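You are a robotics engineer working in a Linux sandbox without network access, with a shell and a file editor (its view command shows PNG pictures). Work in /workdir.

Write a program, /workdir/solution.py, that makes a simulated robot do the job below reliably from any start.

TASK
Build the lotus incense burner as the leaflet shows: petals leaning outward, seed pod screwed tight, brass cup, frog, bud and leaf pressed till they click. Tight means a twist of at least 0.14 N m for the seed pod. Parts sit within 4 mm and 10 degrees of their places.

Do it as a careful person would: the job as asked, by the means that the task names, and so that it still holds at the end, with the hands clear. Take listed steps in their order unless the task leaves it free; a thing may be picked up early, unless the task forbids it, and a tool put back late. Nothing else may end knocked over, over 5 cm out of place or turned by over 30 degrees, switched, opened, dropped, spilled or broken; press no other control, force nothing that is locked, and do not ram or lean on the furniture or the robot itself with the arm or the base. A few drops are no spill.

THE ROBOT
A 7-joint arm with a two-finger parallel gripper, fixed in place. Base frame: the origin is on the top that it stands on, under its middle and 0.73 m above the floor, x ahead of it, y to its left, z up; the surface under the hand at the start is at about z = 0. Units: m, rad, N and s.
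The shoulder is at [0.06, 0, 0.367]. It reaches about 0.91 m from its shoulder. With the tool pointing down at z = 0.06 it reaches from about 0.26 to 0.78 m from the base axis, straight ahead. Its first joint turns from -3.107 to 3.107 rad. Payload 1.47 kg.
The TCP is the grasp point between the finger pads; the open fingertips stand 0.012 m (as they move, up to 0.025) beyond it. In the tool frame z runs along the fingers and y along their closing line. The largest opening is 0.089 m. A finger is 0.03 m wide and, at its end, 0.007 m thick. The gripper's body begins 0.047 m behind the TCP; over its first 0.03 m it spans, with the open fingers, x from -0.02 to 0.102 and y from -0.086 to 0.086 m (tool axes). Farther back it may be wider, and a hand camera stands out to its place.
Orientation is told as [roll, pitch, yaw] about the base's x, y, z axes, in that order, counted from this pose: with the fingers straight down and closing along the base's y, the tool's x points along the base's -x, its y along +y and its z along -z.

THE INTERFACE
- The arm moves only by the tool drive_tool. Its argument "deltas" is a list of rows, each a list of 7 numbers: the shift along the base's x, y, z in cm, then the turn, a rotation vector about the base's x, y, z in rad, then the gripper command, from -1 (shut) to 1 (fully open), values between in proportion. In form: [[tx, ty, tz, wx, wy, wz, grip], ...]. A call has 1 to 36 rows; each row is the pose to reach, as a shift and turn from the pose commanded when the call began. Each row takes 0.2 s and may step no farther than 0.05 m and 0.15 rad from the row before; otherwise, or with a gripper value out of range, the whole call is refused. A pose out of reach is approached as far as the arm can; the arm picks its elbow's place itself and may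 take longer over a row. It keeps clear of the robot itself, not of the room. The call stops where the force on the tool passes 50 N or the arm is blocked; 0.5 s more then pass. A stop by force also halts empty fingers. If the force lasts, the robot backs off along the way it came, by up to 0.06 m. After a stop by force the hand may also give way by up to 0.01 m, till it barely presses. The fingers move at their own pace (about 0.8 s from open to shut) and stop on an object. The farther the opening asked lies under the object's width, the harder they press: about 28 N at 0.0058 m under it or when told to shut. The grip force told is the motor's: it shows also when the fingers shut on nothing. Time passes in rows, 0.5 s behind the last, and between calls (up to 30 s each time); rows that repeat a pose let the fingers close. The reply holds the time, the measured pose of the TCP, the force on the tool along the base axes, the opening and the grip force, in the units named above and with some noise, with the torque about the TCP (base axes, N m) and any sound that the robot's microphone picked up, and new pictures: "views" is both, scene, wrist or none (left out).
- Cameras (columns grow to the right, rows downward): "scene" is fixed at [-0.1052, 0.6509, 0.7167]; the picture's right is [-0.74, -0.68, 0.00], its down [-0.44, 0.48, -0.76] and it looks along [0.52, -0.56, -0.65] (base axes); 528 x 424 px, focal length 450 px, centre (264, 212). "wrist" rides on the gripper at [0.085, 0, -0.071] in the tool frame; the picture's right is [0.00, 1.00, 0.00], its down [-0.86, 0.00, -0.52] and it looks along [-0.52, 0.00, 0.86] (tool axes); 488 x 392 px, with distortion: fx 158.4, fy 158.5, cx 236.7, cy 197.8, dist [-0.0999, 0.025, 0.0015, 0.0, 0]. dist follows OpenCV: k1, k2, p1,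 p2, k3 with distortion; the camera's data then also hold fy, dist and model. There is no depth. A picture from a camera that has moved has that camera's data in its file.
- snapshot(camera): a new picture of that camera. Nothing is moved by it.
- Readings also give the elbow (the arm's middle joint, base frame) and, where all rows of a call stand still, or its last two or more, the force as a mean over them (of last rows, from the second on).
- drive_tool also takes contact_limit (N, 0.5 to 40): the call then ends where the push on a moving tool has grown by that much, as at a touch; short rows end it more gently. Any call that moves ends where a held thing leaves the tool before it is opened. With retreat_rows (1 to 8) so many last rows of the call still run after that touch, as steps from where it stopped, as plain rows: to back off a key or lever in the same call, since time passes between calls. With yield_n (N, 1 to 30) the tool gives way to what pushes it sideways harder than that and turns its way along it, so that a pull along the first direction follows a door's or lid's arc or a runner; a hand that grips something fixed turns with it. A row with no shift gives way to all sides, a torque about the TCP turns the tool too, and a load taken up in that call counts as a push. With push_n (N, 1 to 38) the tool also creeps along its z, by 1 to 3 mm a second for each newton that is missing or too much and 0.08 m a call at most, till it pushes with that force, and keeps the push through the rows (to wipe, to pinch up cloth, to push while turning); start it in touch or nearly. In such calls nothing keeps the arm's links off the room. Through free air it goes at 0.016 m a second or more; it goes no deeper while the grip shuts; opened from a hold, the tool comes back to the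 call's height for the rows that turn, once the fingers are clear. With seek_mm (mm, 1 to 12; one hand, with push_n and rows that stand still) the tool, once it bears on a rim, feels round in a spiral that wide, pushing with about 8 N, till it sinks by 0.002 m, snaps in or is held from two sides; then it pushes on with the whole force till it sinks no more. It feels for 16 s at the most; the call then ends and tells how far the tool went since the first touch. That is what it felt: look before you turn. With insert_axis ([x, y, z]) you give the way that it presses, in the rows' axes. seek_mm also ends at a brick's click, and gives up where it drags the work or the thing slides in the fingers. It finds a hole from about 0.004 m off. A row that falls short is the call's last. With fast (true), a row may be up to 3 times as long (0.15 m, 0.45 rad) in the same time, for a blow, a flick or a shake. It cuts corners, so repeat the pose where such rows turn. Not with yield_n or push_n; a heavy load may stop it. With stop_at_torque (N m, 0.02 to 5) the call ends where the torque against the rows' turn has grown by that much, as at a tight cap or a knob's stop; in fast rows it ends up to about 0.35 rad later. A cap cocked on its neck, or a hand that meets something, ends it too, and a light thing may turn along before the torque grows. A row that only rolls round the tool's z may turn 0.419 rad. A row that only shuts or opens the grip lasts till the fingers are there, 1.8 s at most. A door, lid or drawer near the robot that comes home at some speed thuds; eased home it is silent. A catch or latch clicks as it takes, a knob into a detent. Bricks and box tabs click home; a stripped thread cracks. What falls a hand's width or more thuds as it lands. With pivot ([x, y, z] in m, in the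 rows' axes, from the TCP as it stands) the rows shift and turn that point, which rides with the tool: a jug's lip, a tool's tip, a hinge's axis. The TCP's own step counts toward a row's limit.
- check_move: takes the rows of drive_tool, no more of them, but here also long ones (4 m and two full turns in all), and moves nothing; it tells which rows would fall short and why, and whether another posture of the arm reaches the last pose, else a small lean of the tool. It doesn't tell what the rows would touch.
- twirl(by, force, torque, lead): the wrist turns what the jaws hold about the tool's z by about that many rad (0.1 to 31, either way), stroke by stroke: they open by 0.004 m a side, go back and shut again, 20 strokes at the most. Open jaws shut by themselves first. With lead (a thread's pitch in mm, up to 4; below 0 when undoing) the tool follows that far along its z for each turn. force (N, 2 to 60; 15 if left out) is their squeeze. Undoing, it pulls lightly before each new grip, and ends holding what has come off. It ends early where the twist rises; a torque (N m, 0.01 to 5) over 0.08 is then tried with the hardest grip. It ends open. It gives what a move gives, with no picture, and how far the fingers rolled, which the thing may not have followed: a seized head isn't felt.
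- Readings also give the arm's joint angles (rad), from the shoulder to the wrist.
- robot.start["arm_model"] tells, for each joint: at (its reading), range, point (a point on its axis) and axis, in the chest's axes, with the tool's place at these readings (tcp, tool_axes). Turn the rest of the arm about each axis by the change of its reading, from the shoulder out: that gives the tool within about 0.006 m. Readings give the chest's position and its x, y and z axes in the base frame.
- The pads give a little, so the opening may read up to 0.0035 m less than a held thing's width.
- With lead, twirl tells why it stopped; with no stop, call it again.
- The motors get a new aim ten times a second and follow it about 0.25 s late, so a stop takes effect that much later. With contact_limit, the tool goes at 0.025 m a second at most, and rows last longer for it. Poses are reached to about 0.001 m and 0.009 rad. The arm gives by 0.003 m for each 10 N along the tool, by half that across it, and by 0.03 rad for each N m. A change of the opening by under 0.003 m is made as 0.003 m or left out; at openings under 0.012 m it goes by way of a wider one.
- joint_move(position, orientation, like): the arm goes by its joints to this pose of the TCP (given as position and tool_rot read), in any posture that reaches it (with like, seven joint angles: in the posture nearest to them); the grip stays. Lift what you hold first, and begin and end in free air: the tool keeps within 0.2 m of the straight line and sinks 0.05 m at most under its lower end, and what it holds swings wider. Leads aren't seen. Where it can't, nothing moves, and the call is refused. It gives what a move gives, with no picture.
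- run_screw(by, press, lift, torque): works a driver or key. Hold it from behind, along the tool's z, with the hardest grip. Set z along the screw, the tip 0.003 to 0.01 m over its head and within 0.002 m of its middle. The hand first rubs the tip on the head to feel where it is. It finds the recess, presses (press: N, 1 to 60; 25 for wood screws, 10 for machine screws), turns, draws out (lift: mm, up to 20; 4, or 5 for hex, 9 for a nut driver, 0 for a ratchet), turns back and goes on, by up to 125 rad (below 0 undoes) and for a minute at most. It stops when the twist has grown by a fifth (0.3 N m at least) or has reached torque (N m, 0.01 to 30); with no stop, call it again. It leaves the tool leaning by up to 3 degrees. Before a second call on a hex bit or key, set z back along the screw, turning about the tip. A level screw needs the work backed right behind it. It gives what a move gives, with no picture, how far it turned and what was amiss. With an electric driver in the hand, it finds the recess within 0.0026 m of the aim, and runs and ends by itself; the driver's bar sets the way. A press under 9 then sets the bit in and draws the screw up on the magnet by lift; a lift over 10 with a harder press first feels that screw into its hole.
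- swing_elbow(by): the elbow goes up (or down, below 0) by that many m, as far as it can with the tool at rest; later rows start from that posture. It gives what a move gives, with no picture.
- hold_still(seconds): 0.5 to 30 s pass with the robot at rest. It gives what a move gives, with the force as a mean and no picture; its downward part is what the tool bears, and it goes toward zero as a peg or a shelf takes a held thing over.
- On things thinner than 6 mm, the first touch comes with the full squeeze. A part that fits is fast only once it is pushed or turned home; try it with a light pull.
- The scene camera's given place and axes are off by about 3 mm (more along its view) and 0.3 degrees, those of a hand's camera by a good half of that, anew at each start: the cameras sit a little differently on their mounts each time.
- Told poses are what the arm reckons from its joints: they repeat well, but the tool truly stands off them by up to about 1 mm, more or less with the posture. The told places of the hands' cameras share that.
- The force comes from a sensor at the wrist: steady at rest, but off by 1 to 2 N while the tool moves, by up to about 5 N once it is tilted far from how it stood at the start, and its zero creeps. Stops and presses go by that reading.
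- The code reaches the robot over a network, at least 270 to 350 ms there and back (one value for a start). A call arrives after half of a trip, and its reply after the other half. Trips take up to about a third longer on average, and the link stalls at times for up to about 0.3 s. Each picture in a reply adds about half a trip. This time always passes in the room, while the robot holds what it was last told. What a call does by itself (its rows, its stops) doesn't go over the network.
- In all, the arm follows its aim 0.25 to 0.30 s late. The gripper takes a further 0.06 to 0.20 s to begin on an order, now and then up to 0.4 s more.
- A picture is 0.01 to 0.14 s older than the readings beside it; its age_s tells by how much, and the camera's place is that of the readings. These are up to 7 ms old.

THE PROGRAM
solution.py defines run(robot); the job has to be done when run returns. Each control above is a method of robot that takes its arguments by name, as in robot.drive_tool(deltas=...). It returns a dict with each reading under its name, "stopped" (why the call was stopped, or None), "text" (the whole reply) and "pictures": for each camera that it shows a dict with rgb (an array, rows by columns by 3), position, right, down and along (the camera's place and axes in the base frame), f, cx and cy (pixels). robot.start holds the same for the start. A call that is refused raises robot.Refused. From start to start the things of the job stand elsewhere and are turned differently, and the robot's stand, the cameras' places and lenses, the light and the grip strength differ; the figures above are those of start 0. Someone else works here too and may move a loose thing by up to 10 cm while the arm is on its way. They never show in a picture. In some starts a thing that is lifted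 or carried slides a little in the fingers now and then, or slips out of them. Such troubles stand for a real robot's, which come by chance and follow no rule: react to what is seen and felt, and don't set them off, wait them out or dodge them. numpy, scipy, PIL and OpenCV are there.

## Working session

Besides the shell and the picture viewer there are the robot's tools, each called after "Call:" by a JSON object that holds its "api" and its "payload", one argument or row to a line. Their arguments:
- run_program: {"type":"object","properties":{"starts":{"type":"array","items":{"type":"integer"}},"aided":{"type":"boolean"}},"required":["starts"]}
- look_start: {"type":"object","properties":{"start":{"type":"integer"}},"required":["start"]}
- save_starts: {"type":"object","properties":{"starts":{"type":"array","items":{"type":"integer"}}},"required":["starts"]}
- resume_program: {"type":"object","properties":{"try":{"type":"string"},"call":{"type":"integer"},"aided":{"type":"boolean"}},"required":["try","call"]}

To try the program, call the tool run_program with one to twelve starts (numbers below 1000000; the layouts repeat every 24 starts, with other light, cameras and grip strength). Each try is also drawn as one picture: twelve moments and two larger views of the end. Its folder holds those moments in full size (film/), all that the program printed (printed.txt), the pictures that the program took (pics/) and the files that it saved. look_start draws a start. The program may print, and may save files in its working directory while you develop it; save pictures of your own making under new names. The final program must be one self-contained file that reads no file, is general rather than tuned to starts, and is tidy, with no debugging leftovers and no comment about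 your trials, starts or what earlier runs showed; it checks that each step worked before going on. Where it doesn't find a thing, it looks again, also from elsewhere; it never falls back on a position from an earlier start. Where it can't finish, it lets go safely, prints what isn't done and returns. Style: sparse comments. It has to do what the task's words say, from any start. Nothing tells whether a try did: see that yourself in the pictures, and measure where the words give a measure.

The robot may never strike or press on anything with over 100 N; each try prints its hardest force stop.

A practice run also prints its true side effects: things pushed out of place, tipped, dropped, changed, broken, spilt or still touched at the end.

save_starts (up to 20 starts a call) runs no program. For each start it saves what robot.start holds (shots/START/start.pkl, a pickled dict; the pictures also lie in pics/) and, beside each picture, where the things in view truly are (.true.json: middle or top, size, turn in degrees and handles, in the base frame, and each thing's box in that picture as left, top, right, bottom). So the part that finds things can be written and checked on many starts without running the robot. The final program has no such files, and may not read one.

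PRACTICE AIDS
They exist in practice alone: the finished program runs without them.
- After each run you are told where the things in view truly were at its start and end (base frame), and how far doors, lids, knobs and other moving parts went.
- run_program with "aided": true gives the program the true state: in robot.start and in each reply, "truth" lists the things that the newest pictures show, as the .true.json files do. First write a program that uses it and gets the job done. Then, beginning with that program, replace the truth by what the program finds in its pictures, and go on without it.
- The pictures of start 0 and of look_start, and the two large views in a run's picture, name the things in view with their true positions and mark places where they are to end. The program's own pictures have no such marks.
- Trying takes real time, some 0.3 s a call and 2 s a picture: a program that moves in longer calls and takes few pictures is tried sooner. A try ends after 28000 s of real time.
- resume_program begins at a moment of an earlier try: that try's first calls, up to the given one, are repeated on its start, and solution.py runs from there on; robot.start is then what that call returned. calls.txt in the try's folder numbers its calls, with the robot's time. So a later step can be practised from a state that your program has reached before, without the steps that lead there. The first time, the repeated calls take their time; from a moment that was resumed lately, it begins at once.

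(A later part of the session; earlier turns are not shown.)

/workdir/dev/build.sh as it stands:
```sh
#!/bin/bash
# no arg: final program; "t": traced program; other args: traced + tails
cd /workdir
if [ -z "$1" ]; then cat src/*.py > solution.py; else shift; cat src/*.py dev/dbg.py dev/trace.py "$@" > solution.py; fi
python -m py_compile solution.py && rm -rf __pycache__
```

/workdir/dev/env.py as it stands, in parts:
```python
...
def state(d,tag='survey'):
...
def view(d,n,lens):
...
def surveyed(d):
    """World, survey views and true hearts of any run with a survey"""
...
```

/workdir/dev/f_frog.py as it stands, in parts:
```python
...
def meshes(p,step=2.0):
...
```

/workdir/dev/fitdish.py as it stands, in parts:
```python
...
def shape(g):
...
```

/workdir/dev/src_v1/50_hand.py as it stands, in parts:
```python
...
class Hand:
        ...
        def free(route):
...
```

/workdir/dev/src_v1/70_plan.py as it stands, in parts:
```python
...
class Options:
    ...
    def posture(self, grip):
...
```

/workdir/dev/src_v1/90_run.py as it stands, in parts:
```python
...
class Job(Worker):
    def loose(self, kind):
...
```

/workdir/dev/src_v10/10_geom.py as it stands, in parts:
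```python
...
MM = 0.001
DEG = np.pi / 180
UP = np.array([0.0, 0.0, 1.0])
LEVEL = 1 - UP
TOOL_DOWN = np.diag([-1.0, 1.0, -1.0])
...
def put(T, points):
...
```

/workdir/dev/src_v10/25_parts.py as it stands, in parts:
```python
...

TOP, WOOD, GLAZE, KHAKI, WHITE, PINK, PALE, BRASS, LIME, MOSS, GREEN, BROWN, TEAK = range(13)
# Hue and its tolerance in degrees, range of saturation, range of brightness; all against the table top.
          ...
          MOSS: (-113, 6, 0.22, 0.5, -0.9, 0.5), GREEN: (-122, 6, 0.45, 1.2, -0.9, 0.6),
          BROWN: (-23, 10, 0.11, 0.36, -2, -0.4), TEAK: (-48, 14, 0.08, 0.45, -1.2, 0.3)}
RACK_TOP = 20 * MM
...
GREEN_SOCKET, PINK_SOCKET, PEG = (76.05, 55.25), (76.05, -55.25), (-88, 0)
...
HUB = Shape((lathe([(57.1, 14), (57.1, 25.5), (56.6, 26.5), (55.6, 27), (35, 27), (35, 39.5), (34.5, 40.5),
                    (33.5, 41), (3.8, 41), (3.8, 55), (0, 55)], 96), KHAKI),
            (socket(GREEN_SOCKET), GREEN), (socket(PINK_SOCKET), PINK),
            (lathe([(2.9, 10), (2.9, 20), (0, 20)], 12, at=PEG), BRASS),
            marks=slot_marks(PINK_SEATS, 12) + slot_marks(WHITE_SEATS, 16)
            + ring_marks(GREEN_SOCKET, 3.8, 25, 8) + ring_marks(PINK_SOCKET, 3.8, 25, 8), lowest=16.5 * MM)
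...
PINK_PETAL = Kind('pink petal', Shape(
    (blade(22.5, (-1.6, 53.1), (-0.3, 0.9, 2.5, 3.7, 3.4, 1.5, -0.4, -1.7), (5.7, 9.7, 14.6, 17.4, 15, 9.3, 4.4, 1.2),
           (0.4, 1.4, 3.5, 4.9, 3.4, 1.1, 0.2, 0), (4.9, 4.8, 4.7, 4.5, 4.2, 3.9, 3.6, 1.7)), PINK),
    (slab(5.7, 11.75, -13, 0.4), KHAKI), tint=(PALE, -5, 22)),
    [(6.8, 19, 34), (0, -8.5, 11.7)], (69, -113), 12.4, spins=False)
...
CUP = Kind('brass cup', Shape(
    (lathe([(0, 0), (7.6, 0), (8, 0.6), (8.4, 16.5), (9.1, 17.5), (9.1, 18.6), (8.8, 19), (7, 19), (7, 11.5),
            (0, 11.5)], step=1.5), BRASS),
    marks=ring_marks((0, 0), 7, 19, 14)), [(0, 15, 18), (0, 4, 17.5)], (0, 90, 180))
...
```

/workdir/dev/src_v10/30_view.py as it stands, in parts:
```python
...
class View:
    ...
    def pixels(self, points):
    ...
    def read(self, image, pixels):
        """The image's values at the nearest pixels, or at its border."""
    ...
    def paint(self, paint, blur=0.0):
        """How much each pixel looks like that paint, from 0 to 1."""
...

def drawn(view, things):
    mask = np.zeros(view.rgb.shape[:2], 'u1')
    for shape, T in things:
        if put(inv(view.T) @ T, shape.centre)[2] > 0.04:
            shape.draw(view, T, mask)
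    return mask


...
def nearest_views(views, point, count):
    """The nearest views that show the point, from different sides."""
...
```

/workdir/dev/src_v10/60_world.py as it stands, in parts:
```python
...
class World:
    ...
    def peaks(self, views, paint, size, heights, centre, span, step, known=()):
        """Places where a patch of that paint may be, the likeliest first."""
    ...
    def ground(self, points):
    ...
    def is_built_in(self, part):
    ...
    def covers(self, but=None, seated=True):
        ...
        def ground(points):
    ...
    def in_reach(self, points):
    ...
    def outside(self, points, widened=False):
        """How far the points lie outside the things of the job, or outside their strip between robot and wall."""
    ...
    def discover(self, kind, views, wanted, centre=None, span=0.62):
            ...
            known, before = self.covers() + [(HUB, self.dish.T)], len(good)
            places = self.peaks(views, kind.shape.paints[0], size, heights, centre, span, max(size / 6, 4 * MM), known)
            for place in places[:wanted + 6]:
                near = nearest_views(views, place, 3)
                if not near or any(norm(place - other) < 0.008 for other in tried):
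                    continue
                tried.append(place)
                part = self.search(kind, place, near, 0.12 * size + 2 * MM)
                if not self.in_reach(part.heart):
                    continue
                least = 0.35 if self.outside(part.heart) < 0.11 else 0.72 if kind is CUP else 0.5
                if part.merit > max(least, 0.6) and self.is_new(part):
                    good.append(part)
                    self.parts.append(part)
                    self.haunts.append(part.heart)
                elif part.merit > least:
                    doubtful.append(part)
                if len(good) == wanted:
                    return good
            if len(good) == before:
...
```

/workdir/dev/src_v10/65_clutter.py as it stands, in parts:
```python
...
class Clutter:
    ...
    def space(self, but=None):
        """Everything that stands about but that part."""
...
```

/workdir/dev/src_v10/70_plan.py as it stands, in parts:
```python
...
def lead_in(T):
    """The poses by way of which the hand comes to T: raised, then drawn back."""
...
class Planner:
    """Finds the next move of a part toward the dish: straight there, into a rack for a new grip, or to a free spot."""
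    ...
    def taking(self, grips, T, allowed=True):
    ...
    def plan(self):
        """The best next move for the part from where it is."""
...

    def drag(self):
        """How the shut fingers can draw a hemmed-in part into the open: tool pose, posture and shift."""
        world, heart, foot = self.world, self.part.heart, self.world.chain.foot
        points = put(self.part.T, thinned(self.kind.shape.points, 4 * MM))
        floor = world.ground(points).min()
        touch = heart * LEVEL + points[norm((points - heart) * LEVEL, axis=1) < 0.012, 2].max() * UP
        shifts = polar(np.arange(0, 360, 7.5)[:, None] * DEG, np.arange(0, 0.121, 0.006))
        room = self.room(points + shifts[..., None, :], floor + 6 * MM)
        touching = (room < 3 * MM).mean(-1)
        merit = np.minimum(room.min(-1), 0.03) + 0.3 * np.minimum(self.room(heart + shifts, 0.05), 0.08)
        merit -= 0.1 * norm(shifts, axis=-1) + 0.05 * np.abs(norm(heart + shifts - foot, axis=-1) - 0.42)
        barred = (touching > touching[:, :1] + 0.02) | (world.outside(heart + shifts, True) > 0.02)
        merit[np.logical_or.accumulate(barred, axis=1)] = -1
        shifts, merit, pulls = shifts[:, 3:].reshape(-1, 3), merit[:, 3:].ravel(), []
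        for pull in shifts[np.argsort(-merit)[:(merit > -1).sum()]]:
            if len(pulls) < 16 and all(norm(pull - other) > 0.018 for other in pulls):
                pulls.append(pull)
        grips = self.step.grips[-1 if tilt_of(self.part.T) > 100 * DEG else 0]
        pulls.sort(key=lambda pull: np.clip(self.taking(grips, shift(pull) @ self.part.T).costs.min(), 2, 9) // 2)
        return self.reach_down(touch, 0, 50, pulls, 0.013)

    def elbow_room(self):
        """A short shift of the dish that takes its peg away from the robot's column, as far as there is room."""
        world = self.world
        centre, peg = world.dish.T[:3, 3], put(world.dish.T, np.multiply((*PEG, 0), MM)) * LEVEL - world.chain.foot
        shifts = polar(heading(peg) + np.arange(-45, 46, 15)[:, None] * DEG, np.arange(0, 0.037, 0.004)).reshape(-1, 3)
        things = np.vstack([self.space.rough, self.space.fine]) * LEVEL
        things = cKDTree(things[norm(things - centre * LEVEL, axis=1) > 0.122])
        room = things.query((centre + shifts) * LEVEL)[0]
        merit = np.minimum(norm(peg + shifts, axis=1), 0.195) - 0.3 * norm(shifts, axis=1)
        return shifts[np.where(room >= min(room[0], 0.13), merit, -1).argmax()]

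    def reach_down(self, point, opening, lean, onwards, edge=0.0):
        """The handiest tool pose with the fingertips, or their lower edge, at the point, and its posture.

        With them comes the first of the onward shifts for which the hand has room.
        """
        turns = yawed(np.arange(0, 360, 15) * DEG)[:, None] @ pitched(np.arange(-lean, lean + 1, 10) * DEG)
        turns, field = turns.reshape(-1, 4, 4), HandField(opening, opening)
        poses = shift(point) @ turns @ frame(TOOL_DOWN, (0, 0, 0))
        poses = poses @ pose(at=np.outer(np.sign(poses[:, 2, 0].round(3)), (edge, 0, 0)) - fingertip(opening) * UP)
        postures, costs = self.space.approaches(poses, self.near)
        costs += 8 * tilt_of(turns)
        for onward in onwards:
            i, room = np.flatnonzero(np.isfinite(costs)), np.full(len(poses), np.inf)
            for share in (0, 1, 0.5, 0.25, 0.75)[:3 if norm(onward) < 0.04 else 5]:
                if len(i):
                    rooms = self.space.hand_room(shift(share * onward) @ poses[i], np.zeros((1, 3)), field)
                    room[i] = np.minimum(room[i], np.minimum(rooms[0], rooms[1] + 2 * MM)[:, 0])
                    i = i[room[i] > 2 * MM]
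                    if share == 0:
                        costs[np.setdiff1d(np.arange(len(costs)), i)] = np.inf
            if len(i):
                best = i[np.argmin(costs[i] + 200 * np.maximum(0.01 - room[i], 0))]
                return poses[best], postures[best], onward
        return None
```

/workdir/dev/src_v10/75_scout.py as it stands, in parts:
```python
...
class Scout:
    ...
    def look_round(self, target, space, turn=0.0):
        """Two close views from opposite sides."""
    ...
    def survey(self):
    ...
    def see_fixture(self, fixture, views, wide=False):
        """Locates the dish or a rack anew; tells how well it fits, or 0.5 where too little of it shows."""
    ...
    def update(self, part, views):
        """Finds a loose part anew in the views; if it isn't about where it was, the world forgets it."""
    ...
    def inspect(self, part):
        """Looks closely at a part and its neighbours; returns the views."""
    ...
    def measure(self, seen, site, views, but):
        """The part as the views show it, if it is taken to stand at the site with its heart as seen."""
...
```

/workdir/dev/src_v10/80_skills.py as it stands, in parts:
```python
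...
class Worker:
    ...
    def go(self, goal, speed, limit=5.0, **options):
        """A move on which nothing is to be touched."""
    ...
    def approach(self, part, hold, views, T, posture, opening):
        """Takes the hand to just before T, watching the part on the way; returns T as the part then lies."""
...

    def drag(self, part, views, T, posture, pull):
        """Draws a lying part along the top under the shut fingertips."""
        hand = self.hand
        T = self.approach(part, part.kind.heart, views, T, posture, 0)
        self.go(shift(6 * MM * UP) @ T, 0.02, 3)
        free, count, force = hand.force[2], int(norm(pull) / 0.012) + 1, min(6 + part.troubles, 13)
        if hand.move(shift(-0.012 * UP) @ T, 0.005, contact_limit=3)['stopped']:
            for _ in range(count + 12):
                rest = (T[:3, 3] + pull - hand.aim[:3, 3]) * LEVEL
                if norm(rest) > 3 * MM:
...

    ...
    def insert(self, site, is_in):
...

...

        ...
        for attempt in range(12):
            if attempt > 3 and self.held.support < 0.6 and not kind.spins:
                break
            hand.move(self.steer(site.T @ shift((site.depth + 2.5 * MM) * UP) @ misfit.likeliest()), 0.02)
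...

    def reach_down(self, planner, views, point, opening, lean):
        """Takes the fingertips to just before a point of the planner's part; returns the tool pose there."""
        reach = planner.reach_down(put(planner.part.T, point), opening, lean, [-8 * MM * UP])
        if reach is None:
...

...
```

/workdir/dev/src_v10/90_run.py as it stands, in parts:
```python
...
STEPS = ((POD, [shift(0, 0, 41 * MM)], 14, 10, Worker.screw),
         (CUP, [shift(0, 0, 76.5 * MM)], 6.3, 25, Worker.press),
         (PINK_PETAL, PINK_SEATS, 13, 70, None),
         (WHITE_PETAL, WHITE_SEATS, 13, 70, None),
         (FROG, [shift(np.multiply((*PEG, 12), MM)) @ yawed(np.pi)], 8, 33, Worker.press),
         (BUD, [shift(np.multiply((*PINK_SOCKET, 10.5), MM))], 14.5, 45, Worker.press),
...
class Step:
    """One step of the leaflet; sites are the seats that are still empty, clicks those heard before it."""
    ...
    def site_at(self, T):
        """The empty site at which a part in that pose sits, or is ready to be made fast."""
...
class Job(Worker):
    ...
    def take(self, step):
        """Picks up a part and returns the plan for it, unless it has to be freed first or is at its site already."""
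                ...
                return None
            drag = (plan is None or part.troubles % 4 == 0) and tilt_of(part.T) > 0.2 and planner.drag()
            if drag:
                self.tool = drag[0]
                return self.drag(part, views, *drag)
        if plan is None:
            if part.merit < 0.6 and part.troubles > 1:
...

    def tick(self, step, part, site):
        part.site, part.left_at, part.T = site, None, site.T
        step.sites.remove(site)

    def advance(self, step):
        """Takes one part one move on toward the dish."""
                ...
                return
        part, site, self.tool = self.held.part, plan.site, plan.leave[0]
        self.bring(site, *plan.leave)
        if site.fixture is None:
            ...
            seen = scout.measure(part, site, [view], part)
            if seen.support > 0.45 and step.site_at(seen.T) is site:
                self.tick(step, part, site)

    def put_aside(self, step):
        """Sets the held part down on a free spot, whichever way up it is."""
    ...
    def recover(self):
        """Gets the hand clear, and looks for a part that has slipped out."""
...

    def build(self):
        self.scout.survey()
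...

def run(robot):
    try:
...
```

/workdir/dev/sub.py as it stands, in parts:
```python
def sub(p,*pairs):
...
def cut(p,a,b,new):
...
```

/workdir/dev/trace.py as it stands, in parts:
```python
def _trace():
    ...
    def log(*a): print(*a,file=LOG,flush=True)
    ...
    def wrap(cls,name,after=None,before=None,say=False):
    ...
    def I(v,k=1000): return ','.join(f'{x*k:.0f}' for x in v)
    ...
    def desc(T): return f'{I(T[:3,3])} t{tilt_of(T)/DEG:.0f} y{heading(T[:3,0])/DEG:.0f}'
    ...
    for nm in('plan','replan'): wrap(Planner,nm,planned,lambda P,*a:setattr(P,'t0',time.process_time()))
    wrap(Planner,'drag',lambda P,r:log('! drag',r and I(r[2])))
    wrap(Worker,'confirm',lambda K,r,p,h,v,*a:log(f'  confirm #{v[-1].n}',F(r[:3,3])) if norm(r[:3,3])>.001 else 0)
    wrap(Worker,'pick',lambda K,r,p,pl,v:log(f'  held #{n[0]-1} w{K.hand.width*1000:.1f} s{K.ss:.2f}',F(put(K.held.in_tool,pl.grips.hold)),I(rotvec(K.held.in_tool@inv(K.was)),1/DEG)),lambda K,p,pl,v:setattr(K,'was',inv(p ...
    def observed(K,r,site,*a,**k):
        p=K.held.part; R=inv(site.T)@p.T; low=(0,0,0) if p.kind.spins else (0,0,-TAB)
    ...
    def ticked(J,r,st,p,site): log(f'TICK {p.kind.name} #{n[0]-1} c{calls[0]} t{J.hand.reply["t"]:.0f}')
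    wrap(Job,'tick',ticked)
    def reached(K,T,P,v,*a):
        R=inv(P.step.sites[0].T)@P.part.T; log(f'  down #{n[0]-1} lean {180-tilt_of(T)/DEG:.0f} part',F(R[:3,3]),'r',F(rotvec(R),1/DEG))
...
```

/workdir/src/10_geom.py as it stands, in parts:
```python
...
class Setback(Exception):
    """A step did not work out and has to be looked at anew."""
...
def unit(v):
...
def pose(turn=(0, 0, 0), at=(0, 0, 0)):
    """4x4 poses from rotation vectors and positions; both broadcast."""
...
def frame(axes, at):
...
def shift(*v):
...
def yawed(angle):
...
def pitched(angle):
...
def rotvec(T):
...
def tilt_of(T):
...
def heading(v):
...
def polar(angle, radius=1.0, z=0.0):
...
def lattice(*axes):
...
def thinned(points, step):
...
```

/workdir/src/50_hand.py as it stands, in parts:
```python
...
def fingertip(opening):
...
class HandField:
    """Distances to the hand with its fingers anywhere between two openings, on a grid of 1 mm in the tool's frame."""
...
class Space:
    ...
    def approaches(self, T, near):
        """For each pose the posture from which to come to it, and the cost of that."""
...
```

```bash
cd /workdir && export OMP_NUM_THREADS=1; cat > /tmp/ed2.py <<'EOF'
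exec(open('dev/sub.py').read())
cut('src/70_plan.py','    def drag(self):','    def elbow_room(self):','''    def openness(self):
        """The part's points, level shifts of it by way and length, and how well each brings it into the open."""
        world, heart, foot = self.world, self.part.heart, self.world.chain.foot
        points = put(self.part.T, thinned(self.kind.shape.points, 4 * MM))
        shifts = polar(np.arange(0, 360, 7.5)[:, None] * DEG, np.arange(0, 0.121, 0.006))
        room = self.room(points + shifts[..., None, :], world.ground(points).min() + 6 * MM)
        touching = (room < 3 * MM).mean(-1)
        merit = np.minimum(room.min(-1), 0.03) + 0.3 * np.minimum(self.room(heart + shifts, 0.05), 0.08)
        merit -= 0.1 * norm(shifts, axis=-1) + 0.05 * np.abs(norm(heart + shifts - foot, axis=-1) - 0.42)
        merit += world.random.normal(0, 1.5 * MM * (self.part.troubles - 1), (len(shifts), 1))
        barred = (touching > touching[:, :1] + 0.02) | (world.outside(heart + shifts, True) > 0.02)
        merit[np.logical_or.accumulate(barred, axis=1)] = -1
        return points, shifts, merit

    def shove(self):
        """How the shut fingers can push a hemmed-in part along the top: tool pose, posture and shift."""
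        (points, shifts, merit), heart = self.openness(), self.part.heart
        floor, merit, shifts = self.world.ground(points).min(), merit[:, 6:], shifts[:, 6:]
        for i in np.argsort(-merit.max(1))[:(merit.max(1) > -1).sum()]:
            way = shifts[i, merit[i].argmax()]
            line = shift(heart * LEVEL + floor * UP) @ yawed(heading(way))
            along, across, _ = put(inv(line), points).T
            starts = put(line, lattice([along[np.abs(across) < 0.022].min() - 0.013], (0, 6 * MM, -6 * MM), [2 * MM]))
            starts = starts[(self.room(starts, floor + 6 * MM) > 9 * MM) & (self.world.ground(starts) == floor)]
            reach = len(starts) and self.reach_down(starts, 0, 40, [way + 6 * MM * unit(way)], 7 * MM,
                                                    heading(way) + np.multiply((90, -90), DEG))
            if reach:
                return reach
        return None

    def drag(self):
        """How the shut fingers can draw a hemmed-in part into the open: tool pose, posture and shift."""
        (points, shifts, merit), heart = self.openness(), self.part.heart
        touch = heart * LEVEL + points[norm((points - heart) * LEVEL, axis=1) < 0.012, 2].max() * UP
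        merit -= 0.02 * np.abs(unit(shifts[:, -1:]) @ self.part.T[:3, 1]) * (not self.kind.spins)
        shifts, merit, pulls = shifts[:, 3:].reshape(-1, 3), merit[:, 3:].ravel(), []
        for pull in shifts[np.argsort(-merit)[:(merit > -1).sum()]]:
            if len(pulls) < 16 and all(norm(pull - other) > 0.018 for other in pulls):
                pulls.append(pull)
        grips = self.step.grips[-1 if tilt_of(self.part.T) > 100 * DEG else 0]
        pulls.sort(key=lambda pull: np.clip(self.taking(grips, shift(pull) @ self.part.T).costs.min(), 2, 9) // 2)
        return self.reach_down([touch], 0, 50, pulls, 0.013)

''')
cut('src/70_plan.py','    def reach_down(self, point,','        for onward in onwards:','''    def reach_down(self, points, opening, lean, onwards, edge=0.0, yaws=np.arange(0, 360, 15) * DEG):
        """The handiest tool pose with the fingertips at one of the points, and its posture.

        Leaning fingertips get there with a spot that is by edge nearer to their lower edge. With the two comes the
        first of the onward shifts for which the hand has room.
        """
        turns = (yawed(yaws)[:, None] @ pitched(np.arange(-lean, lean + 1, 10) * DEG)).reshape(-1, 4, 4)
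        poses = (pose(at=np.array(points))[:, None] @ turns @ frame(TOOL_DOWN, (0, 0, 0))).reshape(-1, 4, 4)
        slope, field = poses[:, 2, 0].round(3), HandField(opening, opening)
        poses = poses @ pose(at=np.outer(np.sign(slope), (edge, 0, 0)) - fingertip(opening) * UP)
        poses[:, 2, 3] += (0.015 - edge) * np.abs(slope) * (edge > 0)
        postures, costs = self.space.approaches(poses, self.near)
        costs += 8 * (np.pi - tilt_of(poses)) + 0.2 * (np.arange(len(poses)) >= len(turns))
''')
sub('src/80_skills.py','planner.reach_down(put(planner.part.T, point), opening','planner.reach_down(put(planner.part.T, [point]), opening',
'''    def drag(self, part, views, T, posture, pull):
''','''    def shove(self, part, views, T, posture, way):
        """Pushes a lying part along with the shut fingertips just over the top."""
        hand = self.hand
        T = self.approach(part, part.kind.heart, views, T, posture, 0)
        self.go(shift(2 * MM * UP) @ T, 0.02, 3)
        stopped = hand.move(shift(-6 * MM * UP) @ T, 0.004, contact_limit=2)['stopped']
        hand.move(shift(1.5 * MM * UP) @ hand.at if stopped else T)
        hand.move(shift(way) @ hand.aim, 0.02, contact_limit=3)
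        part.T = shift((hand.at - T)[:3, 3] * LEVEL - 6 * MM * unit(way)) @ part.T
        hand.move(shift(0.015 * UP - 4 * MM * unit(way)) @ hand.aim, 0.02)
        hand.move(lead_in(hand.aim)[0], 0.05)

    def drag(self, part, views, T, posture, pull):
''')
sub('src/90_run.py','''            drag = (plan is None or part.troubles % 4 == 0) and tilt_of(part.T) > 0.2 and planner.drag()
            if drag:
                self.tool = drag[0]
                return self.drag(part, views, *drag)
''','''            if (plan is None or part.troubles % 4 == 0) and tilt_of(part.T) > 0.2 and self.free(planner, views):
                return None
''','''    def tick(self, step, part, site):
''','''    def free(self, planner, views):
        """Moves a hemmed-in part toward the open, if there is a way; every third time a drag comes first."""
        means = [(planner.shove, self.shove), (planner.drag, self.drag)]
        for find, move in means[::1 if planner.part.troubles % 3 else -1]:
            reach = find()
            if reach:
                self.tool = reach[0]
                move(planner.part, views, *reach)
                return True
        return False

    def tick(self, step, part, site):
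''')
sub('dev/trace.py',"    wrap(Planner,'drag',lambda P,r:log('! drag',r and I(r[2])))\n","    wrap(Planner,'drag',lambda P,r:log('! drag',r and I(r[2])))\n    wrap(Planner,'shove',lambda P,r:log('! shove',r and (I(r[2]),round(180-tilt_of(r[0])/DEG))))\n    wrap(Worker,'shove',lambda K,r,p,*a:log('  shoved to',desc(p.T)))\n")
EOF
python /tmp/ed2.py; cat > dev/t_shove.py <<'EOF'
exec(open('dev/env.py').read())
import re
cases=[]
for f in sorted(glob.glob('runs/03[68]_start*/log.txt')):
    seen=[]
    for l in open(f):
        m=re.match(r'#(\d+) c(\d+) t\d+ ([a-z ]+) (-?\d+),(-?\d+),(-?\d+) t(\d+) y(-?\d+)',l)
        if m: last=m
        if l.startswith('! drag'):
            p=np.array([int(last[4]),int(last[5])])
            if all(norm(p-o)>25 for o in seen): seen.append(p); cases.append((f[:-8],last[1],p))
for d,tag,xy in cases[int(sys.argv[1])::2]:
    W,K=state(d,f'{int(tag):03d}'); W.snags=[]; p=min(W.parts,key=lambda p:norm(p.T[:2,3]-xy*MM)); p.troubles=1
    st=Step(W.dish,0,*[r for r in STEPS if r[0] is p.kind][0]); t0=time.time(); r=Planner(K,st,p,W.q).shove(); t1=time.time()-t0
    s=f'{d[5:]} #{tag} {p.kind.name[:5]} {xy} '
    if r:
        rel=(np.degrees(heading(r[2])-heading(p.T[:3,0]))+180)%360-180
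        p.T=shift(r[2]-6*MM*unit(r[2]))@p.T; P=Planner(K,st,p,W.q); c=min(P.taking(g,p.T).costs.min() for g in st.grips)
        s+=f'way {(r[2][:2]*1000).round()} rel {rel:.0f} lean {180-tilt_of(r[0])/DEG:.0f} then {c:.1f}'
    print(s,f'{t1:.0f}s',flush=True)
EOF
(timeout 550 python dev/t_shove.py 0 > /tmp/c0.txt 2>&1 & timeout 550 python dev/t_shove.py 1 > /tmp/c1.txt 2>&1; wait); cat /tmp/c0.txt /tmp/c1.txt | sort
```

```text
036_start103 #161 pink  [ 333 -206] way [ 38. -29.] rel 123 lean 10 then 0.7 2s
036_start104 #407 white [329 526] way [42.  5.] rel 11 lean 10 then inf 2s
036_start104 #425 white [354 540] way [52. 14.] rel 27 lean 0 then 0.7 2s
036_start105 #446 white [ 35 257] way [72. 30.] rel 179 lean 30 then 1.2 2s
036_start88 #177 pink  [498 -68] way [ 64. -17.] rel -160 lean 10 then inf 2s
036_start89 #268 white [369 584] way [ 54. -94.] rel 48 lean 10 then 0.4 2s
036_start90 #254 white [275 573] way [-126.    0.] rel 19 lean 20 then 0.3 2s
036_start90 #262 white [238 570] way [-83.  11.] rel 25 lean 30 then 0.3 2s
036_start91 #183 pink  [447 -14] way [-12.  46.] rel 179 lean 10 then 1.2 2s
036_start91 #317 white [178 413] way [-37. -89.] rel -180 lean 10 then 0.3 2s
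036_start91 #325 white [189 513] way [-61. -25.] rel 178 lean 30 then 0.3 2s
036_start93 #223 white [520 -39]  2s
036_start93 #245 white [511  -8]  2s
036_start93 #257 white [539   6]  2s
036_start93 #295 white [538 142]  2s
036_start94 #482 white [557 -70] way [50. 21.] rel -26 lean 0 then 0.3 2s
036_start94 #494 white [673  91] way [ -0. -66.] rel -11 lean 10 then 0.4 2s
038_start100 #283 white [596 564] way [ 0. 42.] rel 52 lean 30 then 2.0 6s
038_start101 #257 pink  [ 161 -152] way [-25. -93.] rel -168 lean 10 then 0.8 2s
038_start101 #265 pink  [ 134 -199] way [ -0. -42.] rel -147 lean 40 then 0.9 2s
038_start106 #240 pink  [506 -57] way [ 47. -62.] rel 173 lean 30 then 0.5 3s
038_start114 #409 white [276 572] way [-113.   15.] rel 11 lean 20 then 0.4 2s
038_start116 #152 pink  [  24 -330]  5s
038_start129 #292 white [ 34 256]  2s
038_start97 #432 white [158 163] way [ 51. -67.] rel -112 lean 40 then 0.6 2s
038_start98 #138 pink  [ -43 -562] way [ 85. -85.] rel -174 lean 0 then 0.4 2s
038_start98 #152 pink  [ 185 -568] way [-83.  34.] rel -177 lean 20 then 0.6 3s
```

```bash
cd /workdir && export OMP_NUM_THREADS=1; cat > /tmp/ed3.py <<'EOF'
exec(open('dev/sub.py').read())
sub('src/25_parts.py','BROWN, TEAK = range(13)','BROWN, TEAK, YELLOW = range(14)',
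'TEAK: (-48, 14, 0.08, 0.45, -1.2, 0.3)}','TEAK: (-48, 14, 0.08, 0.45, -1.2, 0.3),\n          YELLOW: (-72, 8, 0.42, 2, 0.1, 1)}')
sub('src/30_view.py','def drawn(view, things):','''def is_yellow(points, views):
    """Whether what looks like brass at the points is too bright for it."""
    brass, yellow = (sum(v.read(v.paint(paint), v.pixels(points)).sum() for v in views) for paint in (BRASS, YELLOW))
    return yellow > 0.4 * brass


def drawn(view, things):''')
sub('src/60_world.py','''                if not self.in_reach(part.heart):
                    continue
                least = 0.35 if self.outside(part.heart) < 0.11 else 0.72 if kind is CUP else 0.5
''','''                if not self.in_reach(part.heart) or (kind is CUP and is_yellow(put(part.T, kind.shape.points), near)):
                    continue
                least = 0.35 if self.outside(part.heart) < 0.11 else 0.6 if kind is CUP else 0.5
''')
EOF
python /tmp/ed3.py; cat > dev/t_yel.py <<'EOF'
exec(open('dev/env.py').read())
import re
def share(T,views):
    points=put(T,CUP.shape.points); b,y=(sum(v.read(v.paint(paint), v.pixels(points)).sum() for v in views) for paint in (BRASS, YELLOW)); return y/(b+1e-9)
txt=open('/tmp/cups.txt').read()
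EOF
cat >> dev/t_yel.py <<'EOF'
for d in sorted(glob.glob('runs/03[68]_start*')):
    W,V,_=surveyed(d); out=[]; W.parts=[p for p in W.parts if p.kind is not CUP]
    size = 2 * norm(np.ptp(CUP.shape.meshes[0].reshape(-1, 3), axis=0)) / 3
    for place in W.peaks(V,BRASS,size,[0.008,0.02],W.dish.T[:3,3],0.62,5*MM,W.covers()+[(HUB,W.dish.T)])[:2]:
        near=nearest_views(V,place,3); out.append(f'{share(shift(place-CUP.heart),near):.2f}')
    out.append('| close')
    for l in [l for l in open(d+'/log.txt') if re.match(r'#\d+ c\d+ t\d+ brass cup',l)][:2]:
        n=int(l[1:].split()[0]); W,K=state(d,f'{n:03d}'); p=[p for p in W.parts if p.kind is CUP][0]
        out.append(f'{share(p.T,[view(d,i,W.lens) for i in (n-2,n-1)]):.2f}')
    print(d[5:],*out,flush=True)
EOF
sed -i "/cups.txt/d" dev/t_yel.py; timeout 500 python dev/t_yel.py | paste - -
```

```text
036_start103 0.00 0.63 | close 0.11 0.17	036_start104 0.01 0.52 | close 0.17 0.12
036_start105 0.00 0.68 | close 0.20 0.14	036_start109 0.00 0.53 | close 0.25 0.04
036_start88 0.04 0.41 | close 0.25 0.00	036_start89 0.12 0.61 | close 0.03 0.07
036_start90 0.00 0.53 | close 0.00 0.13	036_start91 0.00 0.64 | close 0.20 0.11
036_start92 0.00 0.48 | close 0.00 0.00	036_start93 0.00 0.65 | close 0.00 0.00
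036_start94 0.16 0.65 | close 0.20 0.16	036_start95 0.00 0.26 | close 0.02 0.19
038_start100 0.00 0.11 | close 0.28 0.31	038_start101 0.01 0.54 | close 0.22 0.20
038_start102 0.10 0.58 | close 0.09 0.20	038_start106 0.01 0.61 | close 0.22 0.13
038_start114 0.00 0.55 | close 0.04 0.16	038_start116 0.00 0.43 | close 0.00 0.06
038_start117 0.00 0.66 | close 0.78 0.14	038_start129 0.00 0.77 | close 0.28 0.19
038_start96 0.13 0.53 | close 0.18 0.19	038_start97 0.03 0.69 | close 0.32 0.07
038_start98 0.00 0.55 | close 0.28 0.25	038_start99 0.25 0.52 | close 0.14 0.22
```

```bash
cd /workdir && export OMP_NUM_THREADS=1; cat > dev/t_review.py <<'EOF'
exec(open('dev/env.py').read())
import re
class S(Scout):
    def __init__(s,W): s.world=W
for d in sorted(glob.glob('runs/03[68]_start*'))[int(sys.argv[1])::2]:
    L=open(d+'/log.txt').read().split('\n')
    for what in ('frog','bud'):
        k=[i for i,l in enumerate(L) if l.startswith('TICK '+what)]
        if not k: continue
        n=int([l for l in L[:k[0]] if re.match(r'#\d+ c',l)][-1][1:].split()[0])
        W,K=state(d,f'{n:03d}'); V=[view(d,i,W.lens) for i in (n-2,n-1)]; sc=S(W); out=[]
        for p in W.parts:
            if p.site and 'petal' in p.kind.name:
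                p.site.depth=13*MM; s=sc.measure(p,p.site,V,p); off=inv(p.site.T)@s.T
                out.append((round(s.support,2),round(s.merit,2),round(s.visible),p.kind.name[0],round(tilt_of(off)/DEG),round(norm(off[:3,3])*1000)))
        print(d[5:],what,*sorted(out)[:3],flush=True)
EOF
(timeout 550 python dev/t_review.py 0 > /tmp/c0.txt 2>&1 & timeout 550 python dev/t_review.py 1 > /tmp/c1.txt 2>&1; wait); cat /tmp/c0.txt /tmp/c1.txt | sed 's/np.float64//g; s/[(),'"'"']//g' | sort -k3 -n | head -14
```

```text
038_start114 frog 0.22 0.21 55 p 1 3 0.79 0.69 45 p 4 2 0.82 0.66 48 p 3 1
038_start114 bud 0.35 0.18 35 p 1 3 0.8 0.68 42 p 3 1 0.8 0.69 39 p 2 1
036_start109 frog 0.55 0.53 62 p 3 2 0.55 0.7 41 p 2 1 0.57 0.55 72 p 3 2
038_start99 frog 0.59 0.61 34 p 1 1 0.7 0.78 65 p 3 1 0.83 0.51 68 p 4 2
038_start102 frog 0.61 0.41 49 p 3 2 0.66 0.66 61 p 3 1 0.82 0.74 62 p 6 2
038_start106 frog 0.63 0.28 56 p 1 2 0.84 0.74 58 p 4 2 0.85 0.69 77 p 3 3
036_start91 frog 0.65 0.35 63 p 2 1 0.85 0.89 54 p 4 1 0.86 0.79 72 p 4 1
038_start117 frog 0.7 0.65 70 p 3 1 0.76 0.47 74 p 3 2 0.79 0.62 92 w 2 2
036_start89 frog 0.72 0.73 48 p 4 1 0.82 0.53 89 w 3 2 0.82 0.79 64 p 2 1
038_start97 frog 0.72 0.77 50 p 1 1 0.78 0.79 66 p 4 1 0.79 0.42 99 w 1 2
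036_start109 bud 0.74 0.67 56 p 4 3 0.79 0.88 39 p 5 1 0.8 0.7 39 p 4 1
036_start89 bud 0.74 0.67 51 p 4 2 0.81 0.69 42 p 4 2 0.84 0.68 48 p 4 2
036_start94 frog 0.74 0.44 57 p 0 2 0.8 0.84 65 p 3 1 0.81 0.46 92 w 2 2
036_start94 bud 0.75 0.64 46 p 5 2 0.83 0.75 54 p 5 2 0.83 0.79 47 p 4 1
```

```bash
cd /workdir && export OMP_NUM_THREADS=1; cat > /tmp/ed4.py <<'EOF'
exec(open('dev/sub.py').read())
sub('src/90_run.py','''        part, site, self.tool = self.held.part, plan.site, plan.leave[0]
''','''        held, part, site, self.tool = self.held, self.held.part, plan.site, plan.leave[0]
''','''            if seen.support > 0.45 and step.site_at(seen.T) is site:
''','''            if seen.support > 0.65 and held.support > 0.5 and step.site_at(seen.T) is site:
''')
cut('src/90_run.py','    def build(self):','def run(robot):','''    def finish(self, step):
        while step.sites:
            step.patience -= 1
            if step.patience < 0:
                if self.held:
                    with suppress(Setback):
                        self.put_aside(step)
                raise Setback(f'the {step.kind.name} and the steps after it')
            try:
                self.advance(step)
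            except Setback as setback:
                print(f'{step.kind.name}: {setback}')
                with suppress(Setback):
                    self.recover()

    def review(self, steps):
        """Looks the dish over; a part that merely stands in its seat, and is not seen there, is to be done again."""
        world, scout = self.world, self.scout
        views = scout.look_round(world.dish.T[:3, 3] + 0.06 * UP, scout.clutter.space())
        if len(views) < 2 or scout.see_fixture(world.dish, views, True) < 0.35:
            return
        for step in steps:
            for part in [p for p in world.parts if p.kind is step.kind and world.is_built_in(p) and not step.fasten]:
                seen = scout.measure(part, part.site, views, part)
                if seen.support < 0.45 and seen.visible > 15:
                    step.sites.append(part.site)
                    part.site, step.patience = None, max(step.patience, 15)
                    scout.update(part, views)

    def build(self):
        self.scout.survey()
        steps = []
        for row in STEPS:
            steps.append(Step(self.world.dish, self.hand.clicks, *row))
            self.finish(steps[-1])
            if not steps[-1].fasten:
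                self.review(steps)
                for step in steps:
                    self.finish(step)
        self.hand.move(shift(0.06 * UP) @ self.hand.aim)


''')
sub('dev/trace.py',"    wrap(Job,'tick',ticked)\n","    wrap(Job,'tick',ticked); wrap(Job,'review',lambda J,r,steps:log(f'REVIEW #{n[0]-1}',[len(s.sites) for s in steps]))\n")
EOF
python /tmp/ed4.py; cat > dev/t_review2.py <<'EOF'
exec(open('dev/env.py').read())
class S(Scout):
    def __init__(s,W): s.world=W
d='runs/038_start114'
for n,V in ((448,(446,447)),(448,(316,338))):
    W,K=state(d,'448' if V[0]>400 else '323'); V=[view(d,i,W.lens) for i in V]; sc=S(W); W.snags=[]
    p=min([p for p in W.parts if p.kind is PINK_PETAL],key=lambda p:p.T[0,3]); site=p.site; site.depth=13*MM; p.site=None
    ok=sc.update(p,V); p=[p for p in W.loose(PINK_PETAL)]; print(ok,len(p))
    for p in p:
        off=inv(site.T)@p.T; print(p.merit,(off[:3,3]*1000).round(),rotvec(off)/DEG)
        st=Step(W.dish,0,*STEPS[2]); st.sites=[site]; pl=Planner(K,st,p,W.q).plan(); print(pl and (pl.cost,pl.site.fixture is W.dish,round(180-tilt_of(pl.take[0])/DEG)))
EOF
timeout 500 python dev/t_review2.py; python dev/lint.py | grep -v "unused local"
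```

```text
True 1
0.680298483180601 [22. -4.  4.] [-17.19   3.72 163.19]
None
True 1
0.6250409771230451 [ 18.  -1. -13.] [ -2.97  -1.4  165.74]
None
used once []
stored only set()
self-attrs never stored {'STEP', 'FAR', 'LOW', 'HIGH'}
long lines 0
```

```bash
cd /workdir && cat > dev/lowq.py <<'EOF'
import re,glob
n=0
for f in sorted(glob.glob('runs/03[68]_start*/log.txt')):
    L=open(f).read().split('\n'); kind=None; i=0
    while i<len(L):
        l=L[i]; m=re.match(r'#\d+ c\d+ t\d+ ([a-z ]+) ',l)
        if m: kind=m[1]
        if re.match(r'  (re)?plan [-\d.]+ (dish|rack)',l) and 'petal' in kind:
            obs=[]; j=i+1
            while j<len(L) and not re.match(r'(  (re)?plan|TICK|! |#\d|  seated)',L[j]):
                m=re.match(r'   #(\d+) h.* s(\d+) f',L[j])
                if m: obs.append((int(m[1]),int(m[2])))
                j+=1
            n+=1
            if len(obs)>=3 and max(s for _,s in obs[:3])<56: print(f[5:-8],kind[:5],l.split()[2],obs[0][0],[s for _,s in obs[:6]],len(obs),L[j][:60])
        i+=1
print(n)
EOF
python dev/lowq.py
```

```text
036_start104 white dish 315 [30, 39, 33, 93, 93] 5   seated #320 s0.91 m0.82/0.58 -0.1,-0.0,0.3 r -0.4,3.5,-0.1
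036_start94 white dish 515 [42, 35, 31, 48, 33, 80] 8   seated #523 s0.70 m0.46/0.95 -0.1,0.3,0.8 r -0.5,2.3,0.0
038_start100 white rack 224 [49, 44, 52, 51, 49, 56] 14 ! #237 c643 advance the white petal does not go in
038_start114 pink  dish 172 [28, 37, 30, 28, 24] 5   seated #177 s0.55 m0.69/0.93 -1.1,0.3,0.1 r -0.7,-3.4,-0.0
038_start129 white dish 284 [55, 41, 52, 58, 56] 5   seated #289 s0.54 m0.27/0.52 0.2,0.1,0.0 r -0.6,-0.5,-0.1
038_start97 pink  dish 95 [53, 55, 52, 60, 58, 75] 34 ! #128 c322 advance the pink petal does not go in
038_start99 white rack 429 [54, 42, 45, 48, 46, 43] 15 ! #443 c1101 advance the white petal does not go in
491
```

```bash
cd /workdir && export OMP_NUM_THREADS=1; python - <<'EOF'
exec(open('dev/sub.py').read())
sub('src/80_skills.py','''            if attempt > 3 and self.held.support < 0.6 and not kind.spins:
''','''            if self.held.support < (0.6 if attempt > 3 else 0.4) and not kind.spins:
''')
EOF
cat > dev/e_shove.py <<'EOF'
def _test(J):
    import traceback
    try:
        J.scout.survey(); W=J.world
        peg=norm(put(W.dish.T,np.multiply((*PEG,0),MM))*LEVEL-W.chain.foot); log('peg',round(peg*1000))
        for row in STEPS[2:4]:
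            step=Step(W.dish,0,*row)
            for part in list(W.loose(step.kind)):
                if part not in W.parts or tilt_of(part.T)<.2 or J.hand.reply['t']>450: continue
                P=Planner(J.scout.clutter,step,part,J.hand.q)
                if P.taking(P.grips,part.T).costs.min()<6: continue
                for k in range(4):
                    try:
                        if part not in W.parts: part=min(W.loose(step.kind),key=lambda p:norm(p.heart-part.heart))
                        part.troubles+=1; views=J.scout.inspect(part); P=Planner(J.scout.clutter,step,part,J.hand.q)
                        c=[P.taking(g,part.T).costs.min() for g in step.grips]
                        if c[0]<6 or (k==0 and c[1]<6): log('FREE',k,np.round(c,1)); break
                        J.free(P,views)
                    except Setback as e:
                        log('! setback',e)
                        with suppress(Setback): J.recover()
                else: log('STUCK')
        if peg<.18:
            for row in (STEPS[0],STEPS[4]):
                step=Step(W.dish,J.hand.clicks,*row); step.patience=9; J.finish(step)
        log('end',J.hand.reply['t'])
    except Setback as e: log('! end',e)
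    except Exception: log('! '+traceback.format_exc())
Job.build=_test
EOF
dev/build.sh t dev/e_shove.py
```

```text
(no output)
```

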